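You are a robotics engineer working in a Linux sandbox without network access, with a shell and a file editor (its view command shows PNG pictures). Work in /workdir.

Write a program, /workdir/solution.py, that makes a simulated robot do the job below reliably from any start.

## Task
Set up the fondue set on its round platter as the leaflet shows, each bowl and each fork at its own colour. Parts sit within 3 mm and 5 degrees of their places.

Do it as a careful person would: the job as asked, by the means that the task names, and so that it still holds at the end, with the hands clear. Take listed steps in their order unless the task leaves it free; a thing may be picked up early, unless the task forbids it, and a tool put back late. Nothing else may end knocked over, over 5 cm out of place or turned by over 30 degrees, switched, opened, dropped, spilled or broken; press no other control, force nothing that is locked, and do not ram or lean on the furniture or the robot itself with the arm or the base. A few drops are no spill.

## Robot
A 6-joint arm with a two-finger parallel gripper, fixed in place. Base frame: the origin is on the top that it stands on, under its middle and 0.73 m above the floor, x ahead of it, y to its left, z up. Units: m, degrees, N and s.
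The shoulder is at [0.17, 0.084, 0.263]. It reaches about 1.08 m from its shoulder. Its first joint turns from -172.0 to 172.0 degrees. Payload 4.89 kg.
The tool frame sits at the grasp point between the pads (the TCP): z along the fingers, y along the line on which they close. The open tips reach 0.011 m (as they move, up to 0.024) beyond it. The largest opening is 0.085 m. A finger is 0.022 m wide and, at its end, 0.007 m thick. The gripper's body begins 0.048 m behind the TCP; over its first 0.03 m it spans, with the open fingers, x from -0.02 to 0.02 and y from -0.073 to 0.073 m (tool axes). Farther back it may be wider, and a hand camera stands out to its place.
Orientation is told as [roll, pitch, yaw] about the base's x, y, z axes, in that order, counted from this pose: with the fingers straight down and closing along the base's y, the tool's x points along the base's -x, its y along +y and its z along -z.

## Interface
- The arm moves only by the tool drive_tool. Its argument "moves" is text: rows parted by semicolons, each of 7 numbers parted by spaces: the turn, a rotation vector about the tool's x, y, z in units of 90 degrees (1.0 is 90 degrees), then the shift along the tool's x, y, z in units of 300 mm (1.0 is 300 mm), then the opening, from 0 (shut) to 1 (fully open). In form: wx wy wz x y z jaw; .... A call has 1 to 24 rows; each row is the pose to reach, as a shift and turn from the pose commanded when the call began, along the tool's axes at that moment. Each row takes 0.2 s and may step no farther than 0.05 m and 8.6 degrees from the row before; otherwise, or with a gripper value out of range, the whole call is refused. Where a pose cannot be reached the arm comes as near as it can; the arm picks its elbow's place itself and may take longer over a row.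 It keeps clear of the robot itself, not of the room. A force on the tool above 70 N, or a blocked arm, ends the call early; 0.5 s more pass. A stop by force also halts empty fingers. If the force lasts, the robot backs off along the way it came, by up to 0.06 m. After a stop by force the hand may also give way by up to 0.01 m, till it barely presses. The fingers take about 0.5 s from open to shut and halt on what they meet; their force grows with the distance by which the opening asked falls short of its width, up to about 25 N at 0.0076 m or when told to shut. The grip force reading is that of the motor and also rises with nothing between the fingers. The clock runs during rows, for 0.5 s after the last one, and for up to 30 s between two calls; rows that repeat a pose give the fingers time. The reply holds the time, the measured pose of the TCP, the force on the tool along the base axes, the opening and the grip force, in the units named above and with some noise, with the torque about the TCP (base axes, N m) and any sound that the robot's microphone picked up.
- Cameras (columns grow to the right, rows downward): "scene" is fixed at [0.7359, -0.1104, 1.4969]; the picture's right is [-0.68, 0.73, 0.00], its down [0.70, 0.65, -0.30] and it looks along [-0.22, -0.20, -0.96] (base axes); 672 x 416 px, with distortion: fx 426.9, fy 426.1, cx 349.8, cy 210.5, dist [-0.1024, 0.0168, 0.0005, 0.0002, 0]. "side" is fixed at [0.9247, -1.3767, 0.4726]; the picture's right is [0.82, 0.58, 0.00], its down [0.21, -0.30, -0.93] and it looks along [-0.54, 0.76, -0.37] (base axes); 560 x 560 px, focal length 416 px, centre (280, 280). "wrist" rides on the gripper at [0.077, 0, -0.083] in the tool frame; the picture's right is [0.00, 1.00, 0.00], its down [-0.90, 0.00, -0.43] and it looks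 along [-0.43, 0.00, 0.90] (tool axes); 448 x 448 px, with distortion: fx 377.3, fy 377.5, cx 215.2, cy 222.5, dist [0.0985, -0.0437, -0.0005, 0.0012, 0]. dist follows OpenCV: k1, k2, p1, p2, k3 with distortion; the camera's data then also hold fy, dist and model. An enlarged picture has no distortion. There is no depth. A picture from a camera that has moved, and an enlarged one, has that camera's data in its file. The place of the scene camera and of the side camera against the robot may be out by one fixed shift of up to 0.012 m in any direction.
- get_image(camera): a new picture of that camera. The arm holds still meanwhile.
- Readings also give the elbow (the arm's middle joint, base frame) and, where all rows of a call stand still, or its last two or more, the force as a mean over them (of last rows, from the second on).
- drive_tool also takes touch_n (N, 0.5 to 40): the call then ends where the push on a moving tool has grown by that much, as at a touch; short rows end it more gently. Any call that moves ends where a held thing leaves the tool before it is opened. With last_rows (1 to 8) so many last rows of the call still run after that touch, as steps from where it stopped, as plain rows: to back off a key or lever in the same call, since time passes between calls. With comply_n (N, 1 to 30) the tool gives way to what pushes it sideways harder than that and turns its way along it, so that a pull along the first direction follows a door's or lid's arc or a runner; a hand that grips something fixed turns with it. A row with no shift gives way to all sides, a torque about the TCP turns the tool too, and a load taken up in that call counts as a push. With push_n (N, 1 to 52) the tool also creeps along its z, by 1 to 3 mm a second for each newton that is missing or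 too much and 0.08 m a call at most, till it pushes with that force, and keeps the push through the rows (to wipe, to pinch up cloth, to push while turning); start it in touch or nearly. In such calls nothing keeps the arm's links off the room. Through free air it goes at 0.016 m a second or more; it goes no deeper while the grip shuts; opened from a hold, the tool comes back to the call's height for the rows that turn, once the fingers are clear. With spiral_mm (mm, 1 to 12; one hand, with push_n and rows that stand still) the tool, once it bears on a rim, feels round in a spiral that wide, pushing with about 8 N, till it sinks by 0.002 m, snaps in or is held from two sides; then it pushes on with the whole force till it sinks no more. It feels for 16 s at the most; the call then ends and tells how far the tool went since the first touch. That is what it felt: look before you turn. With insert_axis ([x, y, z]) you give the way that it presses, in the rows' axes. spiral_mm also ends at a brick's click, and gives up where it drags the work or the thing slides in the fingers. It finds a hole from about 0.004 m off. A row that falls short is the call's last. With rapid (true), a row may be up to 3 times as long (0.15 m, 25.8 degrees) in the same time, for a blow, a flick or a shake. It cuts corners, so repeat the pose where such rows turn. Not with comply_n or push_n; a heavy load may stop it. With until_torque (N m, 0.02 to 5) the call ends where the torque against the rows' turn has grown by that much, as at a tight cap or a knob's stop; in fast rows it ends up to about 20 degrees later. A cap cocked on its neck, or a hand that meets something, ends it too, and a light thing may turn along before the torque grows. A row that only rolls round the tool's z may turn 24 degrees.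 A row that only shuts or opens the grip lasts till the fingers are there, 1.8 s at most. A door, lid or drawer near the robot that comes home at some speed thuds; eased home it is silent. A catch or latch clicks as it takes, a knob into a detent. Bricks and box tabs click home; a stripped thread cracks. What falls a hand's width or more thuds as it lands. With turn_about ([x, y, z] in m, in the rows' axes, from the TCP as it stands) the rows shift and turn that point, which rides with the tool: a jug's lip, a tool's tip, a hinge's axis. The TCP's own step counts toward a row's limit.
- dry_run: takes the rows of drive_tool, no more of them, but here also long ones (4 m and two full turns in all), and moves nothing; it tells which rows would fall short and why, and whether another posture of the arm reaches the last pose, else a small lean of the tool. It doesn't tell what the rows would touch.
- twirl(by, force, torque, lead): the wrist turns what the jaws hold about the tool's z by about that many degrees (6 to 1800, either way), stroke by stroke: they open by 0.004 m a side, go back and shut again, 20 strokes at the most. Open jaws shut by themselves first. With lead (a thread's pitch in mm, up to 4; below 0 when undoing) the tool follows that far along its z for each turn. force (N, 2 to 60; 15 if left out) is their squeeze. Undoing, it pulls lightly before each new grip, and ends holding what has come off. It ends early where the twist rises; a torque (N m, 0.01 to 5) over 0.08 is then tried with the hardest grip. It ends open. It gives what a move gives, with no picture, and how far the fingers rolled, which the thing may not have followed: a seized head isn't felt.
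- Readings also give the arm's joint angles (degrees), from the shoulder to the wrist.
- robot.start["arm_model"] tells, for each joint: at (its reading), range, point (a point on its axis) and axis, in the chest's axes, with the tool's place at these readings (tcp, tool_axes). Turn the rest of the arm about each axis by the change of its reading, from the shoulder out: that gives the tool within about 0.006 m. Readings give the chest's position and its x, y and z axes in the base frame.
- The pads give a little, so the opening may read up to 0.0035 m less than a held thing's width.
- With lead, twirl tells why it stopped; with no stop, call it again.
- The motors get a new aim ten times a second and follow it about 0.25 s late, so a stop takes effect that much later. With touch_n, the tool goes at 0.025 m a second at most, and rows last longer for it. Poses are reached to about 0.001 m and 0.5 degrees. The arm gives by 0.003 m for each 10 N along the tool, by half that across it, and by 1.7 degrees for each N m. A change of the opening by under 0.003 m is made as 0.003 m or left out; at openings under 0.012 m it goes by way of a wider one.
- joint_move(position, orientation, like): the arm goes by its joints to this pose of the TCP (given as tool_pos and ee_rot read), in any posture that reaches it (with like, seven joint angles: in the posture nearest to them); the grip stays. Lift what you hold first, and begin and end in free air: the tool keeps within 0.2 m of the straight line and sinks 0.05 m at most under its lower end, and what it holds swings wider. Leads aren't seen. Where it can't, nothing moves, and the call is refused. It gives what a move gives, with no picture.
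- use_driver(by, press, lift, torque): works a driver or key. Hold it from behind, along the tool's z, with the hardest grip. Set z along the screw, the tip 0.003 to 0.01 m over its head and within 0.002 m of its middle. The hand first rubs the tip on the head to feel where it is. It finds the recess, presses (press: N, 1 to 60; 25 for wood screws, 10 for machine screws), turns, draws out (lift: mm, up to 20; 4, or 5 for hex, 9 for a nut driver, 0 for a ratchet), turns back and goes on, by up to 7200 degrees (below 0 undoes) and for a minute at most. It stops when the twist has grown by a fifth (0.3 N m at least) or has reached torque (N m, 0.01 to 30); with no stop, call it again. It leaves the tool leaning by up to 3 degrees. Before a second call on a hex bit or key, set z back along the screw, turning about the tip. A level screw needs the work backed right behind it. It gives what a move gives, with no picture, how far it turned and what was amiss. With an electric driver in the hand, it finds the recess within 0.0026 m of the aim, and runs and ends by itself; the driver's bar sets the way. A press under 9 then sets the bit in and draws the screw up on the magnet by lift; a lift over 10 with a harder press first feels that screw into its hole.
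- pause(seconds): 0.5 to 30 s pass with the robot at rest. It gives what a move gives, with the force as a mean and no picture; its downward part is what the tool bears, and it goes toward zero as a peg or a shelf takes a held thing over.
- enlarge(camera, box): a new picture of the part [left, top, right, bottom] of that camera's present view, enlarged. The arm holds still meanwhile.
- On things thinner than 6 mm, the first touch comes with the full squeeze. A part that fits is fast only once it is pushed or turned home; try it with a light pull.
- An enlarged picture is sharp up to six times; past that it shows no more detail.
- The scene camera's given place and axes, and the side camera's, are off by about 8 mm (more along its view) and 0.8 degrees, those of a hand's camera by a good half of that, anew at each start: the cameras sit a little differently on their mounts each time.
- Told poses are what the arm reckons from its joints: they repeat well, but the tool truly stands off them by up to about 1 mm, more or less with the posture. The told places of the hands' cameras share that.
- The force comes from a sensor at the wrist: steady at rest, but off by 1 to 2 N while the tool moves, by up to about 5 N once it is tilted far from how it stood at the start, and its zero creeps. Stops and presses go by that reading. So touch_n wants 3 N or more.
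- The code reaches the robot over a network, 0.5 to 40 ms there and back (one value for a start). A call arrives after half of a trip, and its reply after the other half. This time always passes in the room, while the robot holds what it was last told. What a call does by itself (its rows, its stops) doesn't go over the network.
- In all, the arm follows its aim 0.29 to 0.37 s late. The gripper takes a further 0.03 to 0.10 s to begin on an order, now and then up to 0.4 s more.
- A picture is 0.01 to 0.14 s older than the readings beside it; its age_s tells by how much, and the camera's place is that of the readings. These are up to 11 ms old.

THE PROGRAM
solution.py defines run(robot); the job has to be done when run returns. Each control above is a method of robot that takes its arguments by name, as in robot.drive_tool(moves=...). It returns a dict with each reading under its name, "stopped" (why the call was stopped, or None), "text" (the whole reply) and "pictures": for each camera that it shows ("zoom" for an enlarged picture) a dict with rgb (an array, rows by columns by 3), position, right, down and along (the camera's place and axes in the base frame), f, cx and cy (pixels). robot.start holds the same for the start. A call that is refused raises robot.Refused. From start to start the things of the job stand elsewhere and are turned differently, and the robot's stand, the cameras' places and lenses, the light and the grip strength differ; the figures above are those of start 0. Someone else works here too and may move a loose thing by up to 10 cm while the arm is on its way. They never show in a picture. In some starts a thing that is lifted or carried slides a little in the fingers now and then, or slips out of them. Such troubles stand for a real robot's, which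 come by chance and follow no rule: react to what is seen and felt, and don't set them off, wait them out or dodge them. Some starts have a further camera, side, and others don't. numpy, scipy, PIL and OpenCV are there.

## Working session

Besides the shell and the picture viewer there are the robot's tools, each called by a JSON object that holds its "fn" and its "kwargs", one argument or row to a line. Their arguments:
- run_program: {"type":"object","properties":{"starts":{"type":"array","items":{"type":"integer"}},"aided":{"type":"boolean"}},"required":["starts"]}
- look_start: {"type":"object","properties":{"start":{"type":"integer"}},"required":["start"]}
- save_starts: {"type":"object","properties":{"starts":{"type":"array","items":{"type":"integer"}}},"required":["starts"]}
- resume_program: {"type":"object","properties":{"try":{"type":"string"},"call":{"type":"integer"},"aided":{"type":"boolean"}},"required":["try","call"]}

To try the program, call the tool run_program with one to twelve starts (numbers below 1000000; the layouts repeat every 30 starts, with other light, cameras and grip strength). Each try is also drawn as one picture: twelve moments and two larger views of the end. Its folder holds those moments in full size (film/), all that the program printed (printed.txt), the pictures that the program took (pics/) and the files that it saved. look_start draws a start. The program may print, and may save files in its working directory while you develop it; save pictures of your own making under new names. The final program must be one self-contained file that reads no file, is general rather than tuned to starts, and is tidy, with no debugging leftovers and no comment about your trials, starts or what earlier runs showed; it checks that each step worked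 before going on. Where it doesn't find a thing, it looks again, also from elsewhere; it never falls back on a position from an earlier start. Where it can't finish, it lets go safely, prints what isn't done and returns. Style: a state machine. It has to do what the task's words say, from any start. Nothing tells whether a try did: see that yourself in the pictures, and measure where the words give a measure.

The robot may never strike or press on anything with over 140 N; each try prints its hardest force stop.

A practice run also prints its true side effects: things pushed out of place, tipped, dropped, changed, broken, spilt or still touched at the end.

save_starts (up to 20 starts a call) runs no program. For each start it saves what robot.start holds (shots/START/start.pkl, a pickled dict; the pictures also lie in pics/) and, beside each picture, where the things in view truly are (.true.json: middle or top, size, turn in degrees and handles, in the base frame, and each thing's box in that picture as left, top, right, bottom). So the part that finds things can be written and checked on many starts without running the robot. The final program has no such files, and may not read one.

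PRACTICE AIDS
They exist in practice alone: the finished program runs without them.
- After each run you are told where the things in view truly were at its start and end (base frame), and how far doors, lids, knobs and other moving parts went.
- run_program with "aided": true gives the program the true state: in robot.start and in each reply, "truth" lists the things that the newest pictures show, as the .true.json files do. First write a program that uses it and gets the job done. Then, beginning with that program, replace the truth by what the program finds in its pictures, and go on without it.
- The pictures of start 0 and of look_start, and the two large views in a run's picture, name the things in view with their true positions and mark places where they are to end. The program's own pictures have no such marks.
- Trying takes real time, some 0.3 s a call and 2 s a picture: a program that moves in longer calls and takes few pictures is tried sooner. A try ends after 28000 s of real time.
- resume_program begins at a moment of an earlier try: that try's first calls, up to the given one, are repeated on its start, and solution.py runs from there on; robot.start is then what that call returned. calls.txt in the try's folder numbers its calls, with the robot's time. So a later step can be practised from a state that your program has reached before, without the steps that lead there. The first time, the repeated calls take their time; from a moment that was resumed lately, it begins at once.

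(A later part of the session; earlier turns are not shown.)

{"fn": "run_program", "kwargs": {
  "starts": [60,62,63,64,66,67],
  "aided": true
}}

```text
start 60: the program ran to its end; ended at 942 s after 647 calls; force stops 0; side effects: none; picture: runs/021_start60/film.png
truly, at the start (base frame, m): fondue platter middle [0.288, -0.479, 0.041], turned 90.0 degrees; spirit burner middle [0.443, -0.263, 0.023], turned 90.0 degrees; burner top middle [0.355, -0.263, 0.02], turned 90.0 degrees; iron pot stand middle [0.417, -0.749, 0.052], turned 99.0 degrees; fondue pot middle [0.181, -0.881, 0.049], turned -97.0 degrees; splash ring middle [0.468, -0.934, 0.022], turned -90.0 degrees; red sauce bowl middle [0.355, -0.111, 0.026], turned 90.0 degrees; red fondue fork middle [0.247, -0.17, 0.123], turned 90.0 degrees; yellow sauce bowl middle [0.518, -0.206, 0.018], turned -88.0 degrees; yellow fondue fork middle [0.247, -0.05, 0.123], turned 90.0 degrees; green sauce bowl middle [0.355, -0.035, 0.026], turned 90.0 degrees; green fondue fork middle [0.247, -0.25, 0.123], turned 90.0 degrees; blue sauce bowl middle [0.518, -0.02, 0.018], turned -174.0 degrees; blue fondue fork middle [0.247, -0.09, 0.123], turned 90.0 degrees; white sauce bowl middle [0.443, -0.111, 0.026], turned 90.0 degrees; white fondue fork middle [0.247, -0.13, 0.123], turned 90.0 degrees
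truly, at the end (base frame, m): fondue platter middle [0.288, -0.479, 0.041], turned 90.0 degrees; spirit burner middle [0.288, -0.48, 0.037], turned 90.0 degrees; burner top middle [0.288, -0.48, 0.057], turned 90.0 degrees; iron pot stand middle [0.288, -0.479, 0.066], turned 90.0 degrees; fondue pot middle [0.314, -0.439, 0.145], turned 58.0 degrees; splash ring middle [0.288, -0.479, 0.195], turned -89.0 degrees; red sauce bowl middle [0.181, -0.48, 0.04], turned 45.0 degrees; red fondue fork middle [0.386, -0.169, 0.123], turned 88.0 degrees; yellow sauce bowl middle [0.234, -0.386, 0.04], turned -88.0 degrees; yellow fondue fork middle [0.39, -0.049, 0.123], turned 88.0 degrees; green sauce bowl middle [0.342, -0.386, 0.04], turned 90.0 degrees; green fondue fork middle [0.464, -0.475, 0.028], turned 124.0 degrees; blue sauce bowl middle [0.396, -0.479, 0.04], turned -174.0 degrees; blue fondue fork middle [0.389, -0.089, 0.123], turned 90.0 degrees; white sauce bowl middle [0.342, -0.573, 0.04], turned 120.0 degrees; white fondue fork middle [0.387, -0.129, 0.123], turned 89.0 degrees
undone: ['red fork', 'purple fork', 'white fork', 'blue fork', 'yellow fork', 'green fork'] setbacks 45 calls 647 t 941.8

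start 62: the program ran to its end; ended at 460 s after 316 calls; force stops 0; side effects: none; picture: runs/021_start62/film.png
truly, at the start (base frame, m): fondue platter middle [0.254, -0.482, 0.041], turned 86.0 degrees; spirit burner middle [0.394, -0.196, 0.023], turned 170.0 degrees; burner top middle [0.307, -0.264, 0.02], turned 90.0 degrees; iron pot stand middle [0.365, -0.739, 0.052], turned 92.0 degrees; fondue pot middle [0.135, -0.859, 0.05], turned 118.0 degrees; splash ring middle [0.384, -0.917, 0.022], turned 160.0 degrees; red sauce bowl middle [0.307, -0.112, 0.026], turned 90.0 degrees; red fondue fork middle [0.2, -0.17, 0.123], turned 90.0 degrees; yellow sauce bowl middle [0.497, -0.21, 0.018], turned 55.0 degrees; yellow fondue fork middle [0.199, -0.05, 0.123], turned 90.0 degrees; green sauce bowl middle [0.265, -0.013, 0.026], turned 139.0 degrees; green fondue fork middle [0.2, -0.25, 0.123], turned 90.0 degrees; blue sauce bowl middle [0.384, -0.041, 0.026], turned 89.0 degrees; blue fondue fork middle [0.199, -0.09, 0.123], turned 90.0 degrees; white sauce bowl middle [0.395, -0.112, 0.026], turned 90.0 degrees; white fondue fork middle [0.2, -0.13, 0.123], turned 90.0 degrees
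truly, at the end (base frame, m): fondue platter middle [0.254, -0.482, 0.041], turned 86.0 degrees; spirit burner middle [0.254, -0.482, 0.037], turned 167.0 degrees; burner top middle [0.254, -0.483, 0.057], turned 86.0 degrees; iron pot stand middle [0.365, -0.739, 0.052], turned 92.0 degrees; fondue pot middle [0.135, -0.859, 0.05], turned 118.0 degrees; splash ring middle [0.384, -0.917, 0.022], turned 160.0 degrees; red sauce bowl middle [0.146, -0.476, 0.04], turned 27.0 degrees; red fondue fork middle [0.199, -0.171, 0.123], turned 91.0 degrees; yellow sauce bowl middle [0.206, -0.385, 0.04], turned 23.0 degrees; yellow fondue fork middle [0.196, -0.05, 0.123], turned 91.0 degrees; green sauce bowl middle [0.261, -0.012, 0.026], turned 140.0 degrees; green fondue fork middle [0.201, -0.251, 0.123], turned 91.0 degrees; blue sauce bowl middle [0.362, -0.489, 0.04], turned 55.0 degrees; blue fondue fork middle [0.197, -0.09, 0.123], turned 91.0 degrees; white sauce bowl middle [0.303, -0.578, 0.04], turned 132.0 degrees; white fondue fork middle [0.197, -0.131, 0.123], turned 91.0 degrees
undone: ['green bowl', 'stand', 'pot', 'ring', 'red fork', 'purple fork', 'white fork', 'blue fork', 'yellow fork', 'green fork'] setbacks 7 calls 316 t 460.0

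start 63: the program ran to its end; ended at 470 s after 313 calls; force stops 0; side effects: none; picture: runs/021_start63/film.png
truly, at the start (base frame, m): fondue platter middle [0.32, -0.47, 0.041], turned 91.0 degrees; spirit burner middle [0.429, -0.262, 0.023], turned 89.0 degrees; burner top middle [0.341, -0.26, 0.02], turned 89.0 degrees; iron pot stand middle [0.462, -0.771, 0.05], turned -6.0 degrees; fondue pot middle [0.187, -0.886, 0.051], turned -174.0 degrees; splash ring middle [0.413, -0.916, 0.022], turned 86.0 degrees; red sauce bowl middle [0.343, -0.108, 0.026], turned 89.0 degrees; red fondue fork middle [0.235, -0.165, 0.123], turned 89.0 degrees; yellow sauce bowl middle [0.43, -0.186, 0.026], turned 89.0 degrees; yellow fondue fork middle [0.237, -0.045, 0.123], turned 89.0 degrees; green sauce bowl middle [0.344, -0.032, 0.026], turned 89.0 degrees; green fondue fork middle [0.234, -0.245, 0.123], turned 89.0 degrees; blue sauce bowl middle [0.516, -0.063, 0.018], turned 108.0 degrees; blue fondue fork middle [0.236, -0.085, 0.123], turned 89.0 degrees; white sauce bowl middle [0.517, -0.152, 0.018], turned 95.0 degrees; white fondue fork middle [0.236, -0.125, 0.123], turned 89.0 degrees
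truly, at the end (base frame, m): fondue platter middle [0.32, -0.47, 0.041], turned 91.0 degrees; spirit burner middle [0.32, -0.47, 0.037], turned 120.0 degrees; burner top middle [0.32, -0.47, 0.057], turned 91.0 degrees; iron pot stand middle [0.462, -0.771, 0.05], turned -6.0 degrees; fondue pot middle [0.187, -0.886, 0.051], turned -174.0 degrees; splash ring middle [0.413, -0.916, 0.022], turned 86.0 degrees; red sauce bowl middle [0.342, -0.106, 0.026], turned 90.0 degrees; red fondue fork middle [0.234, -0.164, 0.123], turned 90.0 degrees; yellow sauce bowl middle [0.265, -0.377, 0.04], turned 0.0 degrees; yellow fondue fork middle [0.235, -0.044, 0.123], turned 90.0 degrees; green sauce bowl middle [0.337, -0.035, 0.026], turned 105.0 degrees; green fondue fork middle [0.235, -0.245, 0.123], turned 90.0 degrees; blue sauce bowl middle [0.427, -0.468, 0.04], turned 107.0 degrees; blue fondue fork middle [0.235, -0.084, 0.123], turned 90.0 degrees; white sauce bowl middle [0.375, -0.562, 0.04], turned 96.0 degrees; white fondue fork middle [0.235, -0.124, 0.123], turned 90.0 degrees
undone: ['red bowl', 'green bowl', 'stand', 'pot', 'ring', 'red fork', 'purple fork', 'white fork', 'blue fork', 'yellow fork', 'green fork'] setbacks 14 calls 313 t 470.4

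start 64: the program ran to its end; ended at 1091 s after 758 calls; force stops 0; side effects: none; picture: runs/021_start64/film.png
truly, at the start (base frame, m): fondue platter middle [0.298, -0.475, 0.041], turned 88.0 degrees; spirit burner middle [0.443, -0.263, 0.023], turned 90.0 degrees; burner top middle [0.355, -0.263, 0.02], turned 90.0 degrees; iron pot stand middle [0.493, -0.718, 0.047], turned 178.0 degrees; fondue pot middle [0.188, -0.797, 0.051], turned 179.0 degrees; splash ring middle [0.461, -0.917, 0.022], turned 105.0 degrees; red sauce bowl middle [0.355, -0.111, 0.026], turned 90.0 degrees; red fondue fork middle [0.247, -0.17, 0.123], turned 90.0 degrees; yellow sauce bowl middle [0.443, -0.187, 0.026], turned 90.0 degrees; yellow fondue fork middle [0.247, -0.05, 0.123], turned 90.0 degrees; green sauce bowl middle [0.321, -0.021, 0.026], turned 132.0 degrees; green fondue fork middle [0.247, -0.25, 0.123], turned 90.0 degrees; blue sauce bowl middle [0.443, -0.035, 0.026], turned 90.0 degrees; blue fondue fork middle [0.247, -0.09, 0.123], turned 90.0 degrees; white sauce bowl middle [0.443, -0.111, 0.026], turned 90.0 degrees; white fondue fork middle [0.247, -0.13, 0.123], turned 90.0 degrees
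truly, at the end (base frame, m): fondue platter middle [0.298, -0.475, 0.041], turned 88.0 degrees; spirit burner middle [0.298, -0.477, 0.037], turned 88.0 degrees; burner top middle [0.298, -0.476, 0.057], turned 88.0 degrees; iron pot stand middle [0.298, -0.476, 0.066], turned -152.0 degrees; fondue pot middle [0.325, -0.436, 0.145], turned 55.0 degrees; splash ring middle [0.298, -0.476, 0.195], turned 89.0 degrees; red sauce bowl middle [0.19, -0.473, 0.04], turned 29.0 degrees; red fondue fork middle [0.385, -0.171, 0.123], turned 90.0 degrees; yellow sauce bowl middle [0.247, -0.381, 0.04], turned -31.0 degrees; yellow fondue fork middle [0.386, -0.05, 0.123], turned 90.0 degrees; green sauce bowl middle [0.355, -0.384, 0.04], turned 115.0 degrees; green fondue fork middle [0.334, -0.82, 0.014], turned -5.0 degrees; blue sauce bowl middle [0.406, -0.478, 0.04], turned 102.0 degrees; blue fondue fork middle [0.386, -0.09, 0.123], turned 90.0 degrees; white sauce bowl middle [0.35, -0.571, 0.04], turned 72.0 degrees; white fondue fork middle [0.386, -0.131, 0.123], turned 91.0 degrees
undone: ['red fork', 'purple fork', 'white fork', 'blue fork', 'yellow fork', 'green fork'] setbacks 45 calls 758 t 1090.8

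start 66: the program ran to its end; ended at 485 s after 329 calls; force stops 0; side effects: none; picture: runs/021_start66/film.png
truly, at the start (base frame, m): fondue platter middle [0.249, -0.467, 0.041], turned 90.0 degrees; spirit burner middle [0.395, -0.264, 0.023], turned 90.0 degrees; burner top middle [0.307, -0.264, 0.02], turned 90.0 degrees; iron pot stand middle [0.382, -0.732, 0.052], turned 90.0 degrees; fondue pot middle [0.157, -0.851, 0.05], turned 113.0 degrees; splash ring middle [0.436, -0.886, 0.022], turned 178.0 degrees; red sauce bowl middle [0.307, -0.112, 0.026], turned 90.0 degrees; red fondue fork middle [0.2, -0.17, 0.123], turned 90.0 degrees; yellow sauce bowl middle [0.455, -0.175, 0.022], turned -121.0 degrees; yellow fondue fork middle [0.2, -0.05, 0.123], turned 90.0 degrees; green sauce bowl middle [0.262, -0.018, 0.026], turned 91.0 degrees; green fondue fork middle [0.2, -0.25, 0.123], turned 90.0 degrees; blue sauce bowl middle [0.389, -0.065, 0.026], turned -16.0 degrees; blue fondue fork middle [0.2, -0.09, 0.123], turned 90.0 degrees; white sauce bowl middle [0.477, -0.082, 0.018], turned -19.0 degrees; white fondue fork middle [0.2, -0.13, 0.123], turned 90.0 degrees
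truly, at the end (base frame, m): fondue platter middle [0.249, -0.467, 0.041], turned 90.0 degrees; spirit burner middle [0.25, -0.467, 0.037], turned 90.0 degrees; burner top middle [0.25, -0.467, 0.057], turned 91.0 degrees; iron pot stand middle [0.382, -0.732, 0.052], turned 90.0 degrees; fondue pot middle [0.157, -0.851, 0.05], turned 113.0 degrees; splash ring middle [0.436, -0.886, 0.022], turned 178.0 degrees; red sauce bowl middle [0.142, -0.468, 0.04], turned 30.0 degrees; red fondue fork middle [0.199, -0.171, 0.123], turned 90.0 degrees; yellow sauce bowl middle [0.195, -0.374, 0.04], turned -136.0 degrees; yellow fondue fork middle [0.199, -0.05, 0.123], turned 91.0 degrees; green sauce bowl middle [0.259, -0.018, 0.026], turned 91.0 degrees; green fondue fork middle [0.201, -0.251, 0.123], turned 90.0 degrees; blue sauce bowl middle [0.357, -0.467, 0.04], turned -44.0 degrees; blue fondue fork middle [0.199, -0.09, 0.123], turned 91.0 degrees; white sauce bowl middle [0.304, -0.56, 0.04], turned -7.0 degrees; white fondue fork middle [0.199, -0.131, 0.123], turned 91.0 degrees
undone: ['green bowl', 'stand', 'pot', 'ring', 'red fork', 'purple fork', 'white fork', 'blue fork', 'yellow fork', 'green fork'] setbacks 7 calls 329 t 484.8

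start 67: the program ran to its end; ended at 905 s after 646 calls; force stops 0; side effects: fon fork green on the floor; picture: runs/021_start67/film.png
truly, at the start (base frame, m): fondue platter middle [0.268, -0.474, 0.041], turned 87.0 degrees; spirit burner middle [0.475, -0.131, 0.015], turned -75.0 degrees; burner top middle [0.307, -0.264, 0.02], turned 90.0 degrees; iron pot stand middle [0.372, -0.751, 0.052], turned 91.0 degrees; fondue pot middle [0.214, -0.813, 0.05], turned 91.0 degrees; splash ring middle [0.374, -0.912, 0.022], turned 91.0 degrees; red sauce bowl middle [0.307, -0.112, 0.026], turned 90.0 degrees; red fondue fork middle [0.2, -0.17, 0.123], turned 90.0 degrees; yellow sauce bowl middle [0.395, -0.188, 0.026], turned 90.0 degrees; yellow fondue fork middle [0.2, -0.05, 0.123], turned 90.0 degrees; green sauce bowl middle [0.278, -0.022, 0.026], turned 74.0 degrees; green fondue fork middle [0.2, -0.25, 0.123], turned 90.0 degrees; blue sauce bowl middle [0.395, -0.036, 0.026], turned 90.0 degrees; blue fondue fork middle [0.2, -0.09, 0.123], turned 90.0 degrees; white sauce bowl middle [0.395, -0.112, 0.026], turned 90.0 degrees; white fondue fork middle [0.2, -0.13, 0.123], turned 90.0 degrees
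truly, at the end (base frame, m): fondue platter middle [0.268, -0.474, 0.041], turned 87.0 degrees; spirit burner middle [0.269, -0.474, 0.037], turned -77.0 degrees; burner top middle [0.269, -0.474, 0.057], turned 87.0 degrees; iron pot stand middle [0.268, -0.474, 0.066], turned 87.0 degrees; fondue pot middle [0.294, -0.434, 0.145], turned 56.0 degrees; splash ring middle [0.268, -0.475, 0.195], turned 87.0 degrees; red sauce bowl middle [0.16, -0.469, 0.04], turned -2.0 degrees; red fondue fork middle [0.387, -0.168, 0.123], turned 93.0 degrees; yellow sauce bowl middle [0.219, -0.378, 0.04], turned 12.0 degrees; yellow fondue fork middle [0.271, -0.348, 0.137], turned 88.0 degrees; green sauce bowl middle [0.327, -0.384, 0.04], turned 58.0 degrees; green fondue fork middle [0.94, -0.478, -0.724], turned -133.0 degrees; blue sauce bowl middle [0.377, -0.478, 0.04], turned 132.0 degrees; blue fondue fork middle [0.383, -0.087, 0.123], turned 93.0 degrees; white sauce bowl middle [0.317, -0.57, 0.04], turned 43.0 degrees; white fondue fork middle [0.385, -0.127, 0.123], turned 94.0 degrees
undone: ['red fork', 'purple fork', 'white fork', 'blue fork', 'green fork'] setbacks 45 calls 646 t 904.9
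```

```bash
cd /workdir; for s in 60 64 67; do echo == $s; grep -v " LIFT \| GRASP \| RELEASE \| CHOOSE " runs/021_start$s/trace.txt | awk '/stand/{f=1} f' | cut -c1-190 | grep -n "" | sed -n '1,400p' | awk '/CARRY.*ring/{g=1} g' | head -48; done
```

```text
== 60
72: 391 CARRY     cpu 0.5 ring [ 289.4 -479.   341.5] t0.3 gap 56.2 [vs truth [ 2.4 -1.   1.5] y0.4 t5] lean [-29. -29.] yaw -44
73: 396 LOWER     cpu 0.6 ring [ 289.4 -479.2  185.6] t0.6 gap 56.2 [vs truth [ 2.4 -0.1  0.6] y-0.5 t3] err [0.5 4.7 0.6 0. ] placed False
74: 410 CHECK     cpu 0.4 ring [ 289.6 -478.5  181.1] t0.0 gap 72.5 [vs truth [1.6 0.5 0.1] y-0.2 t0] err [0.5 0.2 0.  0. ] placed True
75:APPROACH: there is no room to take hold of the yellow fork
76: 414 APPROACH  cpu 0.0 yellow fork [389.  -48.2   8.1] t0.0 gap 72.5 [vs truth [-1.   0.8  0.1] y0.0 t1] lean [-5.  2.] yaw -109
77: 414 RECOVER   cpu 0.0 yellow fork [389.  -48.2   8.1] t0.0 gap 26.9 [vs truth [-1.   0.8  0.1] y0.0 t1]
78: 418 SURVEY    cpu 1.2 doubt: white bowl, yellow fork
79: 422 SURVEY    cpu 0.2 doubt: yellow fork
80: 426 SURVEY    cpu 0.5 doubt: 
81: 430 SURVEY    cpu 0.0 doubt: 
82:APPROACH: there is no room to take hold of the blue fork
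83: 430 APPROACH  cpu 0.0 blue fork [387.8 -88.1   8.1] t0.0 gap 26.9 [vs truth [-1.2  0.9  0.1] y0.0 t1] lean [-8. 13.] yaw 33
84: 430 RECOVER   cpu 0.0 blue fork [387.8 -88.1   8.1] t0.0 gap 26.9 [vs truth [-1.2  0.9  0.1] y0.0 t1]
85: 434 SURVEY    cpu 0.6 doubt: 
86: 438 SURVEY    cpu 0.0 doubt: 
87:APPROACH: there is no room to take hold of the white fork
88: 438 APPROACH  cpu 0.0 white fork [ 386.7 -128.3    8.1] t0.0 gap 26.9 [vs truth [-0.3  0.7  0.1] y0.0 t0] lean [-6. 14.] yaw 24
89: 438 RECOVER   cpu 0.0 white fork [ 386.7 -128.3    8.1] t0.0 gap 26.9 [vs truth [-0.3  0.7  0.1] y0.0 t0]
90: 442 SURVEY    cpu 0.6 doubt: 
91: 446 SURVEY    cpu 0.0 doubt: 
92:APPROACH: there is no room to take hold of the red fork
93: 446 APPROACH  cpu 0.0 red fork [ 385.5 -168.2    8.1] t0.0 gap 26.9 [vs truth [0.5 0.8 0.1] y0.0 t1] lean [-6. 14.] yaw 24
94: 446 RECOVER   cpu 0.0 red fork [ 385.5 -168.2    8.1] t0.0 gap 26.9 [vs truth [0.5 0.8 0.1] y0.0 t1]
95: 450 SURVEY    cpu 0.6 doubt: 
96: 454 SURVEY    cpu 0.0 doubt: 
97:APPROACH: there is no room to take hold of the purple fork
98: 454 APPROACH  cpu 0.0 purple fork [ 384.4 -208.     8. ] t0.0 gap 26.9  lean [-6. 14.] yaw 24
99: 454 RECOVER   cpu 0.0 purple fork [ 384.4 -208.     8. ] t0.0 gap 26.9 
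100: 458 SURVEY    cpu 0.6 doubt: 
101: 462 SURVEY    cpu 0.0 doubt: 
102: 462 APPROACH  cpu 0.3 green fork [ 382.  -248.5    8.1] t1.2 gap 26.9 [vs truth [0.4 0.3 0.1] y0.0 t1] lean [ -1. -35.] yaw -2
103:CARRY: there is no free way
104: 472 CARRY     cpu 1.6 green fork [ 396.4 -427.3  183.7] t2.6 gap 12.1 [vs truth [ 0.7 -1.2  0.6] y0.0 t3] lean [31. -9.] yaw 74
105: 480 RECOVER   cpu 0.0 green fork [ 396.4 -427.3  183.7] t2.6 gap 12.1 [vs truth [  0.7  -1.2 -28.4] y0.0 t2]
106:CARRY: there is no free way
107: 482 CARRY     cpu 0.3 green fork [ 396.1 -431.4  214.5] t3.5 gap 12.1 [vs truth [ 0.4 -3.5  2.3] y0.0 t2] lean [31. -9.] yaw 74
108: 484 RECOVER   cpu 0.0 green fork [ 396.1 -431.4  214.5] t3.5 gap 12.1 [vs truth [  0.4  -3.5 -27.7] y0.0 t2]
109:CARRY: there is no free way
110: 486 CARRY     cpu 1.5 green fork [ 399.1 -410.4  182.8] t1.6 gap 12.1 [vs truth [-0.3 -4.5  1.8] y0.0 t3] lean [ 37. -10.] yaw 74
111: 494 RECOVER   cpu 0.0 green fork [ 399.1 -410.4  182.8] t1.6 gap 12.1 [vs truth [ -0.3  -4.5 -28.2] y0.0 t3]
112:CARRY: there is no free way
113: 496 CARRY     cpu 0.3 green fork [ 398.  -413.8  212.3] t0.6 gap 12.1 [vs truth [-1.  -6.1  1.3] y0.0 t3] lean [ 37. -10.] yaw 74
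114: 498 RECOVER   cpu 0.0 green fork [ 398.  -413.8  212.3] t0.6 gap 12.1 [vs truth [ -1.   -6.1 -28.7] y0.0 t3]
115:CARRY: there is no free way
116: 500 CARRY     cpu 0.3 green fork [ 399.3 -410.5  242.4] t1.6 gap 12.1 [vs truth [-0.2 -4.7  1.4] y0.0 t3] lean [ 37. -10.] yaw 74
117: 502 RECOVER   cpu 0.0 green fork [ 399.3 -410.5  242.4] t1.6 gap 12.1 [vs truth [ -0.2  -4.7 -27.6] y0.0 t3]
118:CARRY: there is no free way
119: 504 CARRY     cpu 0.3 green fork [ 397.4 -416.1  272.2] t0.2 gap 12.1 [vs truth [-1.3 -7.2  2.2] y0.0 t3] lean [ 37. -10.] yaw 74
== 64
91: 521 CARRY     cpu 0.3 ring [ 298.5 -476.1  261. ] t0.1 gap 55.9 [vs truth [-0.5 -1.1  0. ] y0.1 t1] lean [-23.  -5.] yaw -77
92: 524 LOWER     cpu 0.2 ring [ 297.5 -477.4  181.1] t0.7 gap 55.9 [vs truth [-0.6 -1.2  0.1] y-0.3 t0] err [0.2 0.1 0.7 0. ] placed False
93: 531 CHECK     cpu 0.4 ring [ 297.6 -477.   181.3] t0.0 gap 72.5 [vs truth [-0.4 -1.   0.3] y-0.4 t0] err [0.2 0.3 0.  0. ] placed True
94:APPROACH: there is no room to take hold of the yellow fork
95: 535 APPROACH  cpu 0.0 yellow fork [384.4 -52.1   8.1] t0.0 gap 72.5 [vs truth [-1.6 -2.1  0.1] y0.0 t1] lean [-5.  2.] yaw -108
96: 535 RECOVER   cpu 0.0 yellow fork [384.4 -52.1   8.1] t0.0 gap 26.6 [vs truth [-1.6 -2.1  0.1] y0.0 t1]
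97: 539 SURVEY    cpu 1.2 doubt: white bowl, yellow fork
98: 543 SURVEY    cpu 0.2 doubt: yellow fork
99: 547 SURVEY    cpu 0.5 doubt: 
100: 551 SURVEY    cpu 0.0 doubt: 
101:APPROACH: there is no room to take hold of the blue fork
102: 551 APPROACH  cpu 0.0 blue fork [384.4 -92.1   8.1] t0.0 gap 26.6 [vs truth [-1.6 -2.1  0.1] y0.0 t1] lean [-8. 13.] yaw 32
103: 551 RECOVER   cpu 0.0 blue fork [384.4 -92.1   8.1] t0.0 gap 26.6 [vs truth [-1.6 -2.1  0.1] y0.0 t1]
104: 555 SURVEY    cpu 0.6 doubt: 
105: 559 SURVEY    cpu 0.0 doubt: 
106:APPROACH: there is no room to take hold of the white fork
107: 559 APPROACH  cpu 0.0 white fork [ 384.4 -131.9    8. ] t0.0 gap 26.6 [vs truth [-1.6 -1.9  0. ] y0.0 t1] lean [-6. 14.] yaw 24
108: 559 RECOVER   cpu 0.0 white fork [ 384.4 -131.9    8. ] t0.0 gap 26.6 [vs truth [-1.6 -1.9  0. ] y0.0 t1]
109: 563 SURVEY    cpu 0.6 doubt: 
110: 567 SURVEY    cpu 0.0 doubt: 
111:APPROACH: there is no room to take hold of the red fork
112: 567 APPROACH  cpu 0.0 red fork [ 384.3 -171.8    8. ] t0.0 gap 26.6 [vs truth [-0.7 -0.8  0. ] y0.0 t1] lean [-6. 14.] yaw 24
113: 567 RECOVER   cpu 0.0 red fork [ 384.3 -171.8    8. ] t0.0 gap 26.6 [vs truth [-0.7 -0.8  0. ] y0.0 t1]
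114: 571 SURVEY    cpu 0.6 doubt: 
115: 575 SURVEY    cpu 0.0 doubt: 
116:APPROACH: there is no room to take hold of the purple fork
117: 575 APPROACH  cpu 0.0 purple fork [ 384.4 -212.     8. ] t0.0 gap 26.6  lean [-6. 14.] yaw 24
118: 575 RECOVER   cpu 0.0 purple fork [ 384.4 -212.     8. ] t0.0 gap 26.6 
119: 579 SURVEY    cpu 0.6 doubt: 
120: 583 SURVEY    cpu 0.0 doubt: 
121: 583 APPROACH  cpu 0.4 green fork [ 383.1 -252.3    8.1] t1.6 gap 26.6 [vs truth [ 0.2 -1.1  0. ] y0.0 t1] lean [ -0. -35.] yaw -0
122:CARRY: there is no free way
123: 593 CARRY     cpu 1.7 green fork [ 407.8 -418.4  182.2] t0.1 gap 11.8 [vs truth [-0.2  1.5  0.2] y0.0 t1] lean [ 33. -10.] yaw 74
124: 601 RECOVER   cpu 0.0 green fork [ 407.8 -418.4  182.2] t0.1 gap 11.8 [vs truth [ -0.2   1.5 -29.8] y0.0 t1]
125:CARRY: there is no free way
126: 603 CARRY     cpu 0.6 green fork [ 409.7 -416.3  102.3] t0.7 gap 11.8 [vs truth [0.6 1.9 1.3] y0.0 t1] lean [ 31. -12.] yaw 69
127: 608 RECOVER   cpu 0.0 green fork [ 409.7 -416.3  102.3] t0.7 gap 11.8 [vs truth [  0.6   1.9 -28.7] y0.0 t1]
128:CARRY: there is no free way
129: 610 CARRY     cpu 0.3 green fork [ 406.4 -425.   132.6] t1.8 gap 11.8 [vs truth [-1.1 -2.4  1.5] y0.0 t1] lean [ 31. -12.] yaw 69
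130: 612 RECOVER   cpu 0.0 green fork [ 406.4 -425.   132.6] t1.8 gap 11.8 [vs truth [ -1.1  -2.4 -28.5] y0.0 t1]
131:CARRY: the platter does not show
132: 614 CARRY     cpu 2.7 green fork [ 408.9 -419.6  261.7] t0.7 gap 11.8 [vs truth [-0.6 -6.3  1.7] y0.0 t1] lean [36. -4.] yaw 83
133: 625 RECOVER   cpu 0.0 green fork [ 408.9 -419.6  261.7] t0.7 gap 11.8 [vs truth [ -0.6  -6.3 -28.3] y0.0 t1]
134:CARRY: there is no free way
135: 627 CARRY     cpu 0.3 green fork [ 409.3 -414.3  291.6] t1.0 gap 11.8 [vs truth [-0.5 -4.1  1.6] y0.0 t1] lean [36. -4.] yaw 83
136: 629 RECOVER   cpu 0.0 green fork [ 409.3 -414.3  291.6] t1.0 gap 11.8 [vs truth [ -1.5  -4.1 -28.4] y0.0 t1]
137:CARRY: there is no free way
138: 631 CARRY     cpu 0.3 green fork [ 409.1 -420.4  321.6] t0.7 gap 11.8 [vs truth [-1.4 -7.   1.6] y0.0 t1] lean [36. -4.] yaw 83
== 67
89: 418 CARRY     cpu 0.3 ring [ 269.2 -474.1  260.9] t0.2 gap 56.2 [vs truth [ 0.2 -0.1  0.9] y0.5 t1] lean [-10. -10.] yaw -47
90: 421 LOWER     cpu 0.3 ring [ 267.9 -475.4  181.5] t0.2 gap 56.2 [vs truth [-0.1 -0.4  0.5] y0.4 t0] err [0.7 0.5 0.2 0. ] placed False
91: 428 CHECK     cpu 0.4 ring [ 268.2 -475.3  181.5] t0.0 gap 72.5 [vs truth [ 0.2 -0.3  0.5] y0.5 t0] err [0.8 0.3 0.  0. ] placed True
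92:APPROACH: there is no room to take hold of the green fork
93: 432 APPROACH  cpu 0.0 green fork [ 390.3 -247.9    8.4] t0.0 gap 72.5 [vs truth [-0.7  0.1  0.4] y0.0 t1] lean [-5.  2.] yaw -111
94: 432 RECOVER   cpu 0.0 green fork [ 390.3 -247.9    8.4] t0.0 gap 27.3 [vs truth [-0.7  0.1  0.4] y0.0 t1]
95: 436 SURVEY    cpu 1.2 doubt: white bowl, green fork
96: 440 SURVEY    cpu 0.2 doubt: green fork
97: 444 SURVEY    cpu 0.6 doubt: 
98: 448 SURVEY    cpu 0.0 doubt: 
99:APPROACH: there is no room to take hold of the purple fork
100: 448 APPROACH  cpu 0.0 purple fork [ 388.3 -208.     8.4] t0.0 gap 27.3  lean [-2. 15.] yaw 8
101: 448 RECOVER   cpu 0.0 purple fork [ 388.3 -208.     8.4] t0.0 gap 27.3 
102: 452 SURVEY    cpu 0.6 doubt: green bowl
103: 456 SURVEY    cpu 0.3 doubt: 
104: 460 SURVEY    cpu 0.0 doubt: 
105:APPROACH: there is no room to take hold of the red fork
106: 460 APPROACH  cpu 0.0 red fork [ 386.2 -167.9    8.3] t0.0 gap 27.3 [vs truth [-0.8 -0.9  0.3] y0.0 t1] lean [0. 0.] yaw -30
107: 460 RECOVER   cpu 0.0 red fork [ 386.2 -167.9    8.3] t0.0 gap 27.3 [vs truth [-0.8 -0.9  0.3] y0.0 t1]
108: 464 SURVEY    cpu 1.0 doubt: red fork
109: 468 SURVEY    cpu 0.5 doubt: 
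110: 472 SURVEY    cpu 0.0 doubt: 
111:APPROACH: there is no room to take hold of the white fork
112: 472 APPROACH  cpu 0.0 white fork [ 384.1 -128.     8.3] t0.0 gap 27.3 [vs truth [-0.9 -1.   0.3] y0.0 t1] lean [-4. 14.] yaw 16
113: 472 RECOVER   cpu 0.0 white fork [ 384.1 -128.     8.3] t0.0 gap 27.3 [vs truth [-0.9 -1.   0.3] y0.0 t1]
114: 476 SURVEY    cpu 0.7 doubt: 
115: 480 SURVEY    cpu 0.0 doubt: 
116:APPROACH: there is no room to take hold of the blue fork
117: 480 APPROACH  cpu 0.0 blue fork [382.1 -88.1   8.3] t0.0 gap 27.3 [vs truth [-0.9 -1.1  0.3] y0.0 t1] lean [-6. 14.] yaw 25
118: 480 RECOVER   cpu 0.0 blue fork [382.1 -88.1   8.3] t0.0 gap 27.3 [vs truth [-0.9 -1.1  0.3] y0.0 t1]
119: 484 SURVEY    cpu 0.6 doubt: 
120: 488 SURVEY    cpu 0.0 doubt: 
121: 488 APPROACH  cpu 0.3 yellow fork [378.6 -47.9   8.4] t1.5 gap 27.3 [vs truth [ 0.5 -0.3  0.4] y0.0 t1] lean [  1. -15.] yaw 3
122: 498 CARRY     cpu 0.7 yellow fork [ 274.4 -348.5  102.5] t0.1 gap 12.5 [vs truth [ 0.6 -0.6 -0.5] y0.0 t0] lean [ -0. -15.] yaw -1
123: 503 INSERT    cpu 0.4 yellow fork [ 274.3 -349.5   22. ] t0.0 gap 12.5 [vs truth [ 3.3 -1.5  0. ] y0.0 t1]
124: 512 CHECK     cpu 0.4 yellow fork [ 276.1 -349.4   22.1] t2.0 gap 26.9 [vs truth [ 1.1 -1.1  0.1] y0.0 t1] err [2.  0.1 2.  0. ] placed True
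125: 513 APPROACH  cpu 0.3 green fork [ 388.9 -248.4    8.6] t1.0 gap 26.9 [vs truth [-0.2 -0.4  0.6] y0.0 t1] lean [  2. -34.] yaw 3
126:CARRY: there is no free way
127: 523 CARRY     cpu 1.5 green fork [ 379.8 -422.9  183.9] t1.3 gap 12.1 [vs truth [-0.9 -6.4  1.9] y0.0 t0] lean [35. -4.] yaw 84
128: 531 RECOVER   cpu 0.0 green fork [ 379.8 -422.9  183.9] t1.3 gap 12.1 [vs truth [  0.1  -6.4 -27.1] y0.0 t0]
129:CARRY: there is no free way
130: 533 CARRY     cpu 0.3 green fork [ 379.5 -422.7  213.6] t1.3 gap 12.1 [vs truth [-0.4 -6.1  2.6] y0.0 t0] lean [35. -4.] yaw 84
131: 535 RECOVER   cpu 0.0 green fork [ 379.5 -422.7  213.6] t1.3 gap 12.1 [vs truth [ -1.4  -6.1 -27.4] y0.0 t0]
132:CARRY: there is no free way
133: 537 CARRY     cpu 0.3 green fork [ 379.6 -425.2  243.7] t2.0 gap 12.1 [vs truth [-1.1 -7.3  2.6] y0.0 t0] lean [35. -4.] yaw 84
134: 539 RECOVER   cpu 0.0 green fork [ 379.6 -425.2  243.7] t2.0 gap 12.1 [vs truth [ -1.1  -7.3 -27.4] y0.0 t0]
135:CARRY: there is no free way
136: 541 CARRY     cpu 0.3 green fork [ 380.2 -420.4  273.6] t0.6 gap 12.1 [vs truth [-0.7 -5.3  2.6] y0.0 t0] lean [35. -4.] yaw 84
```

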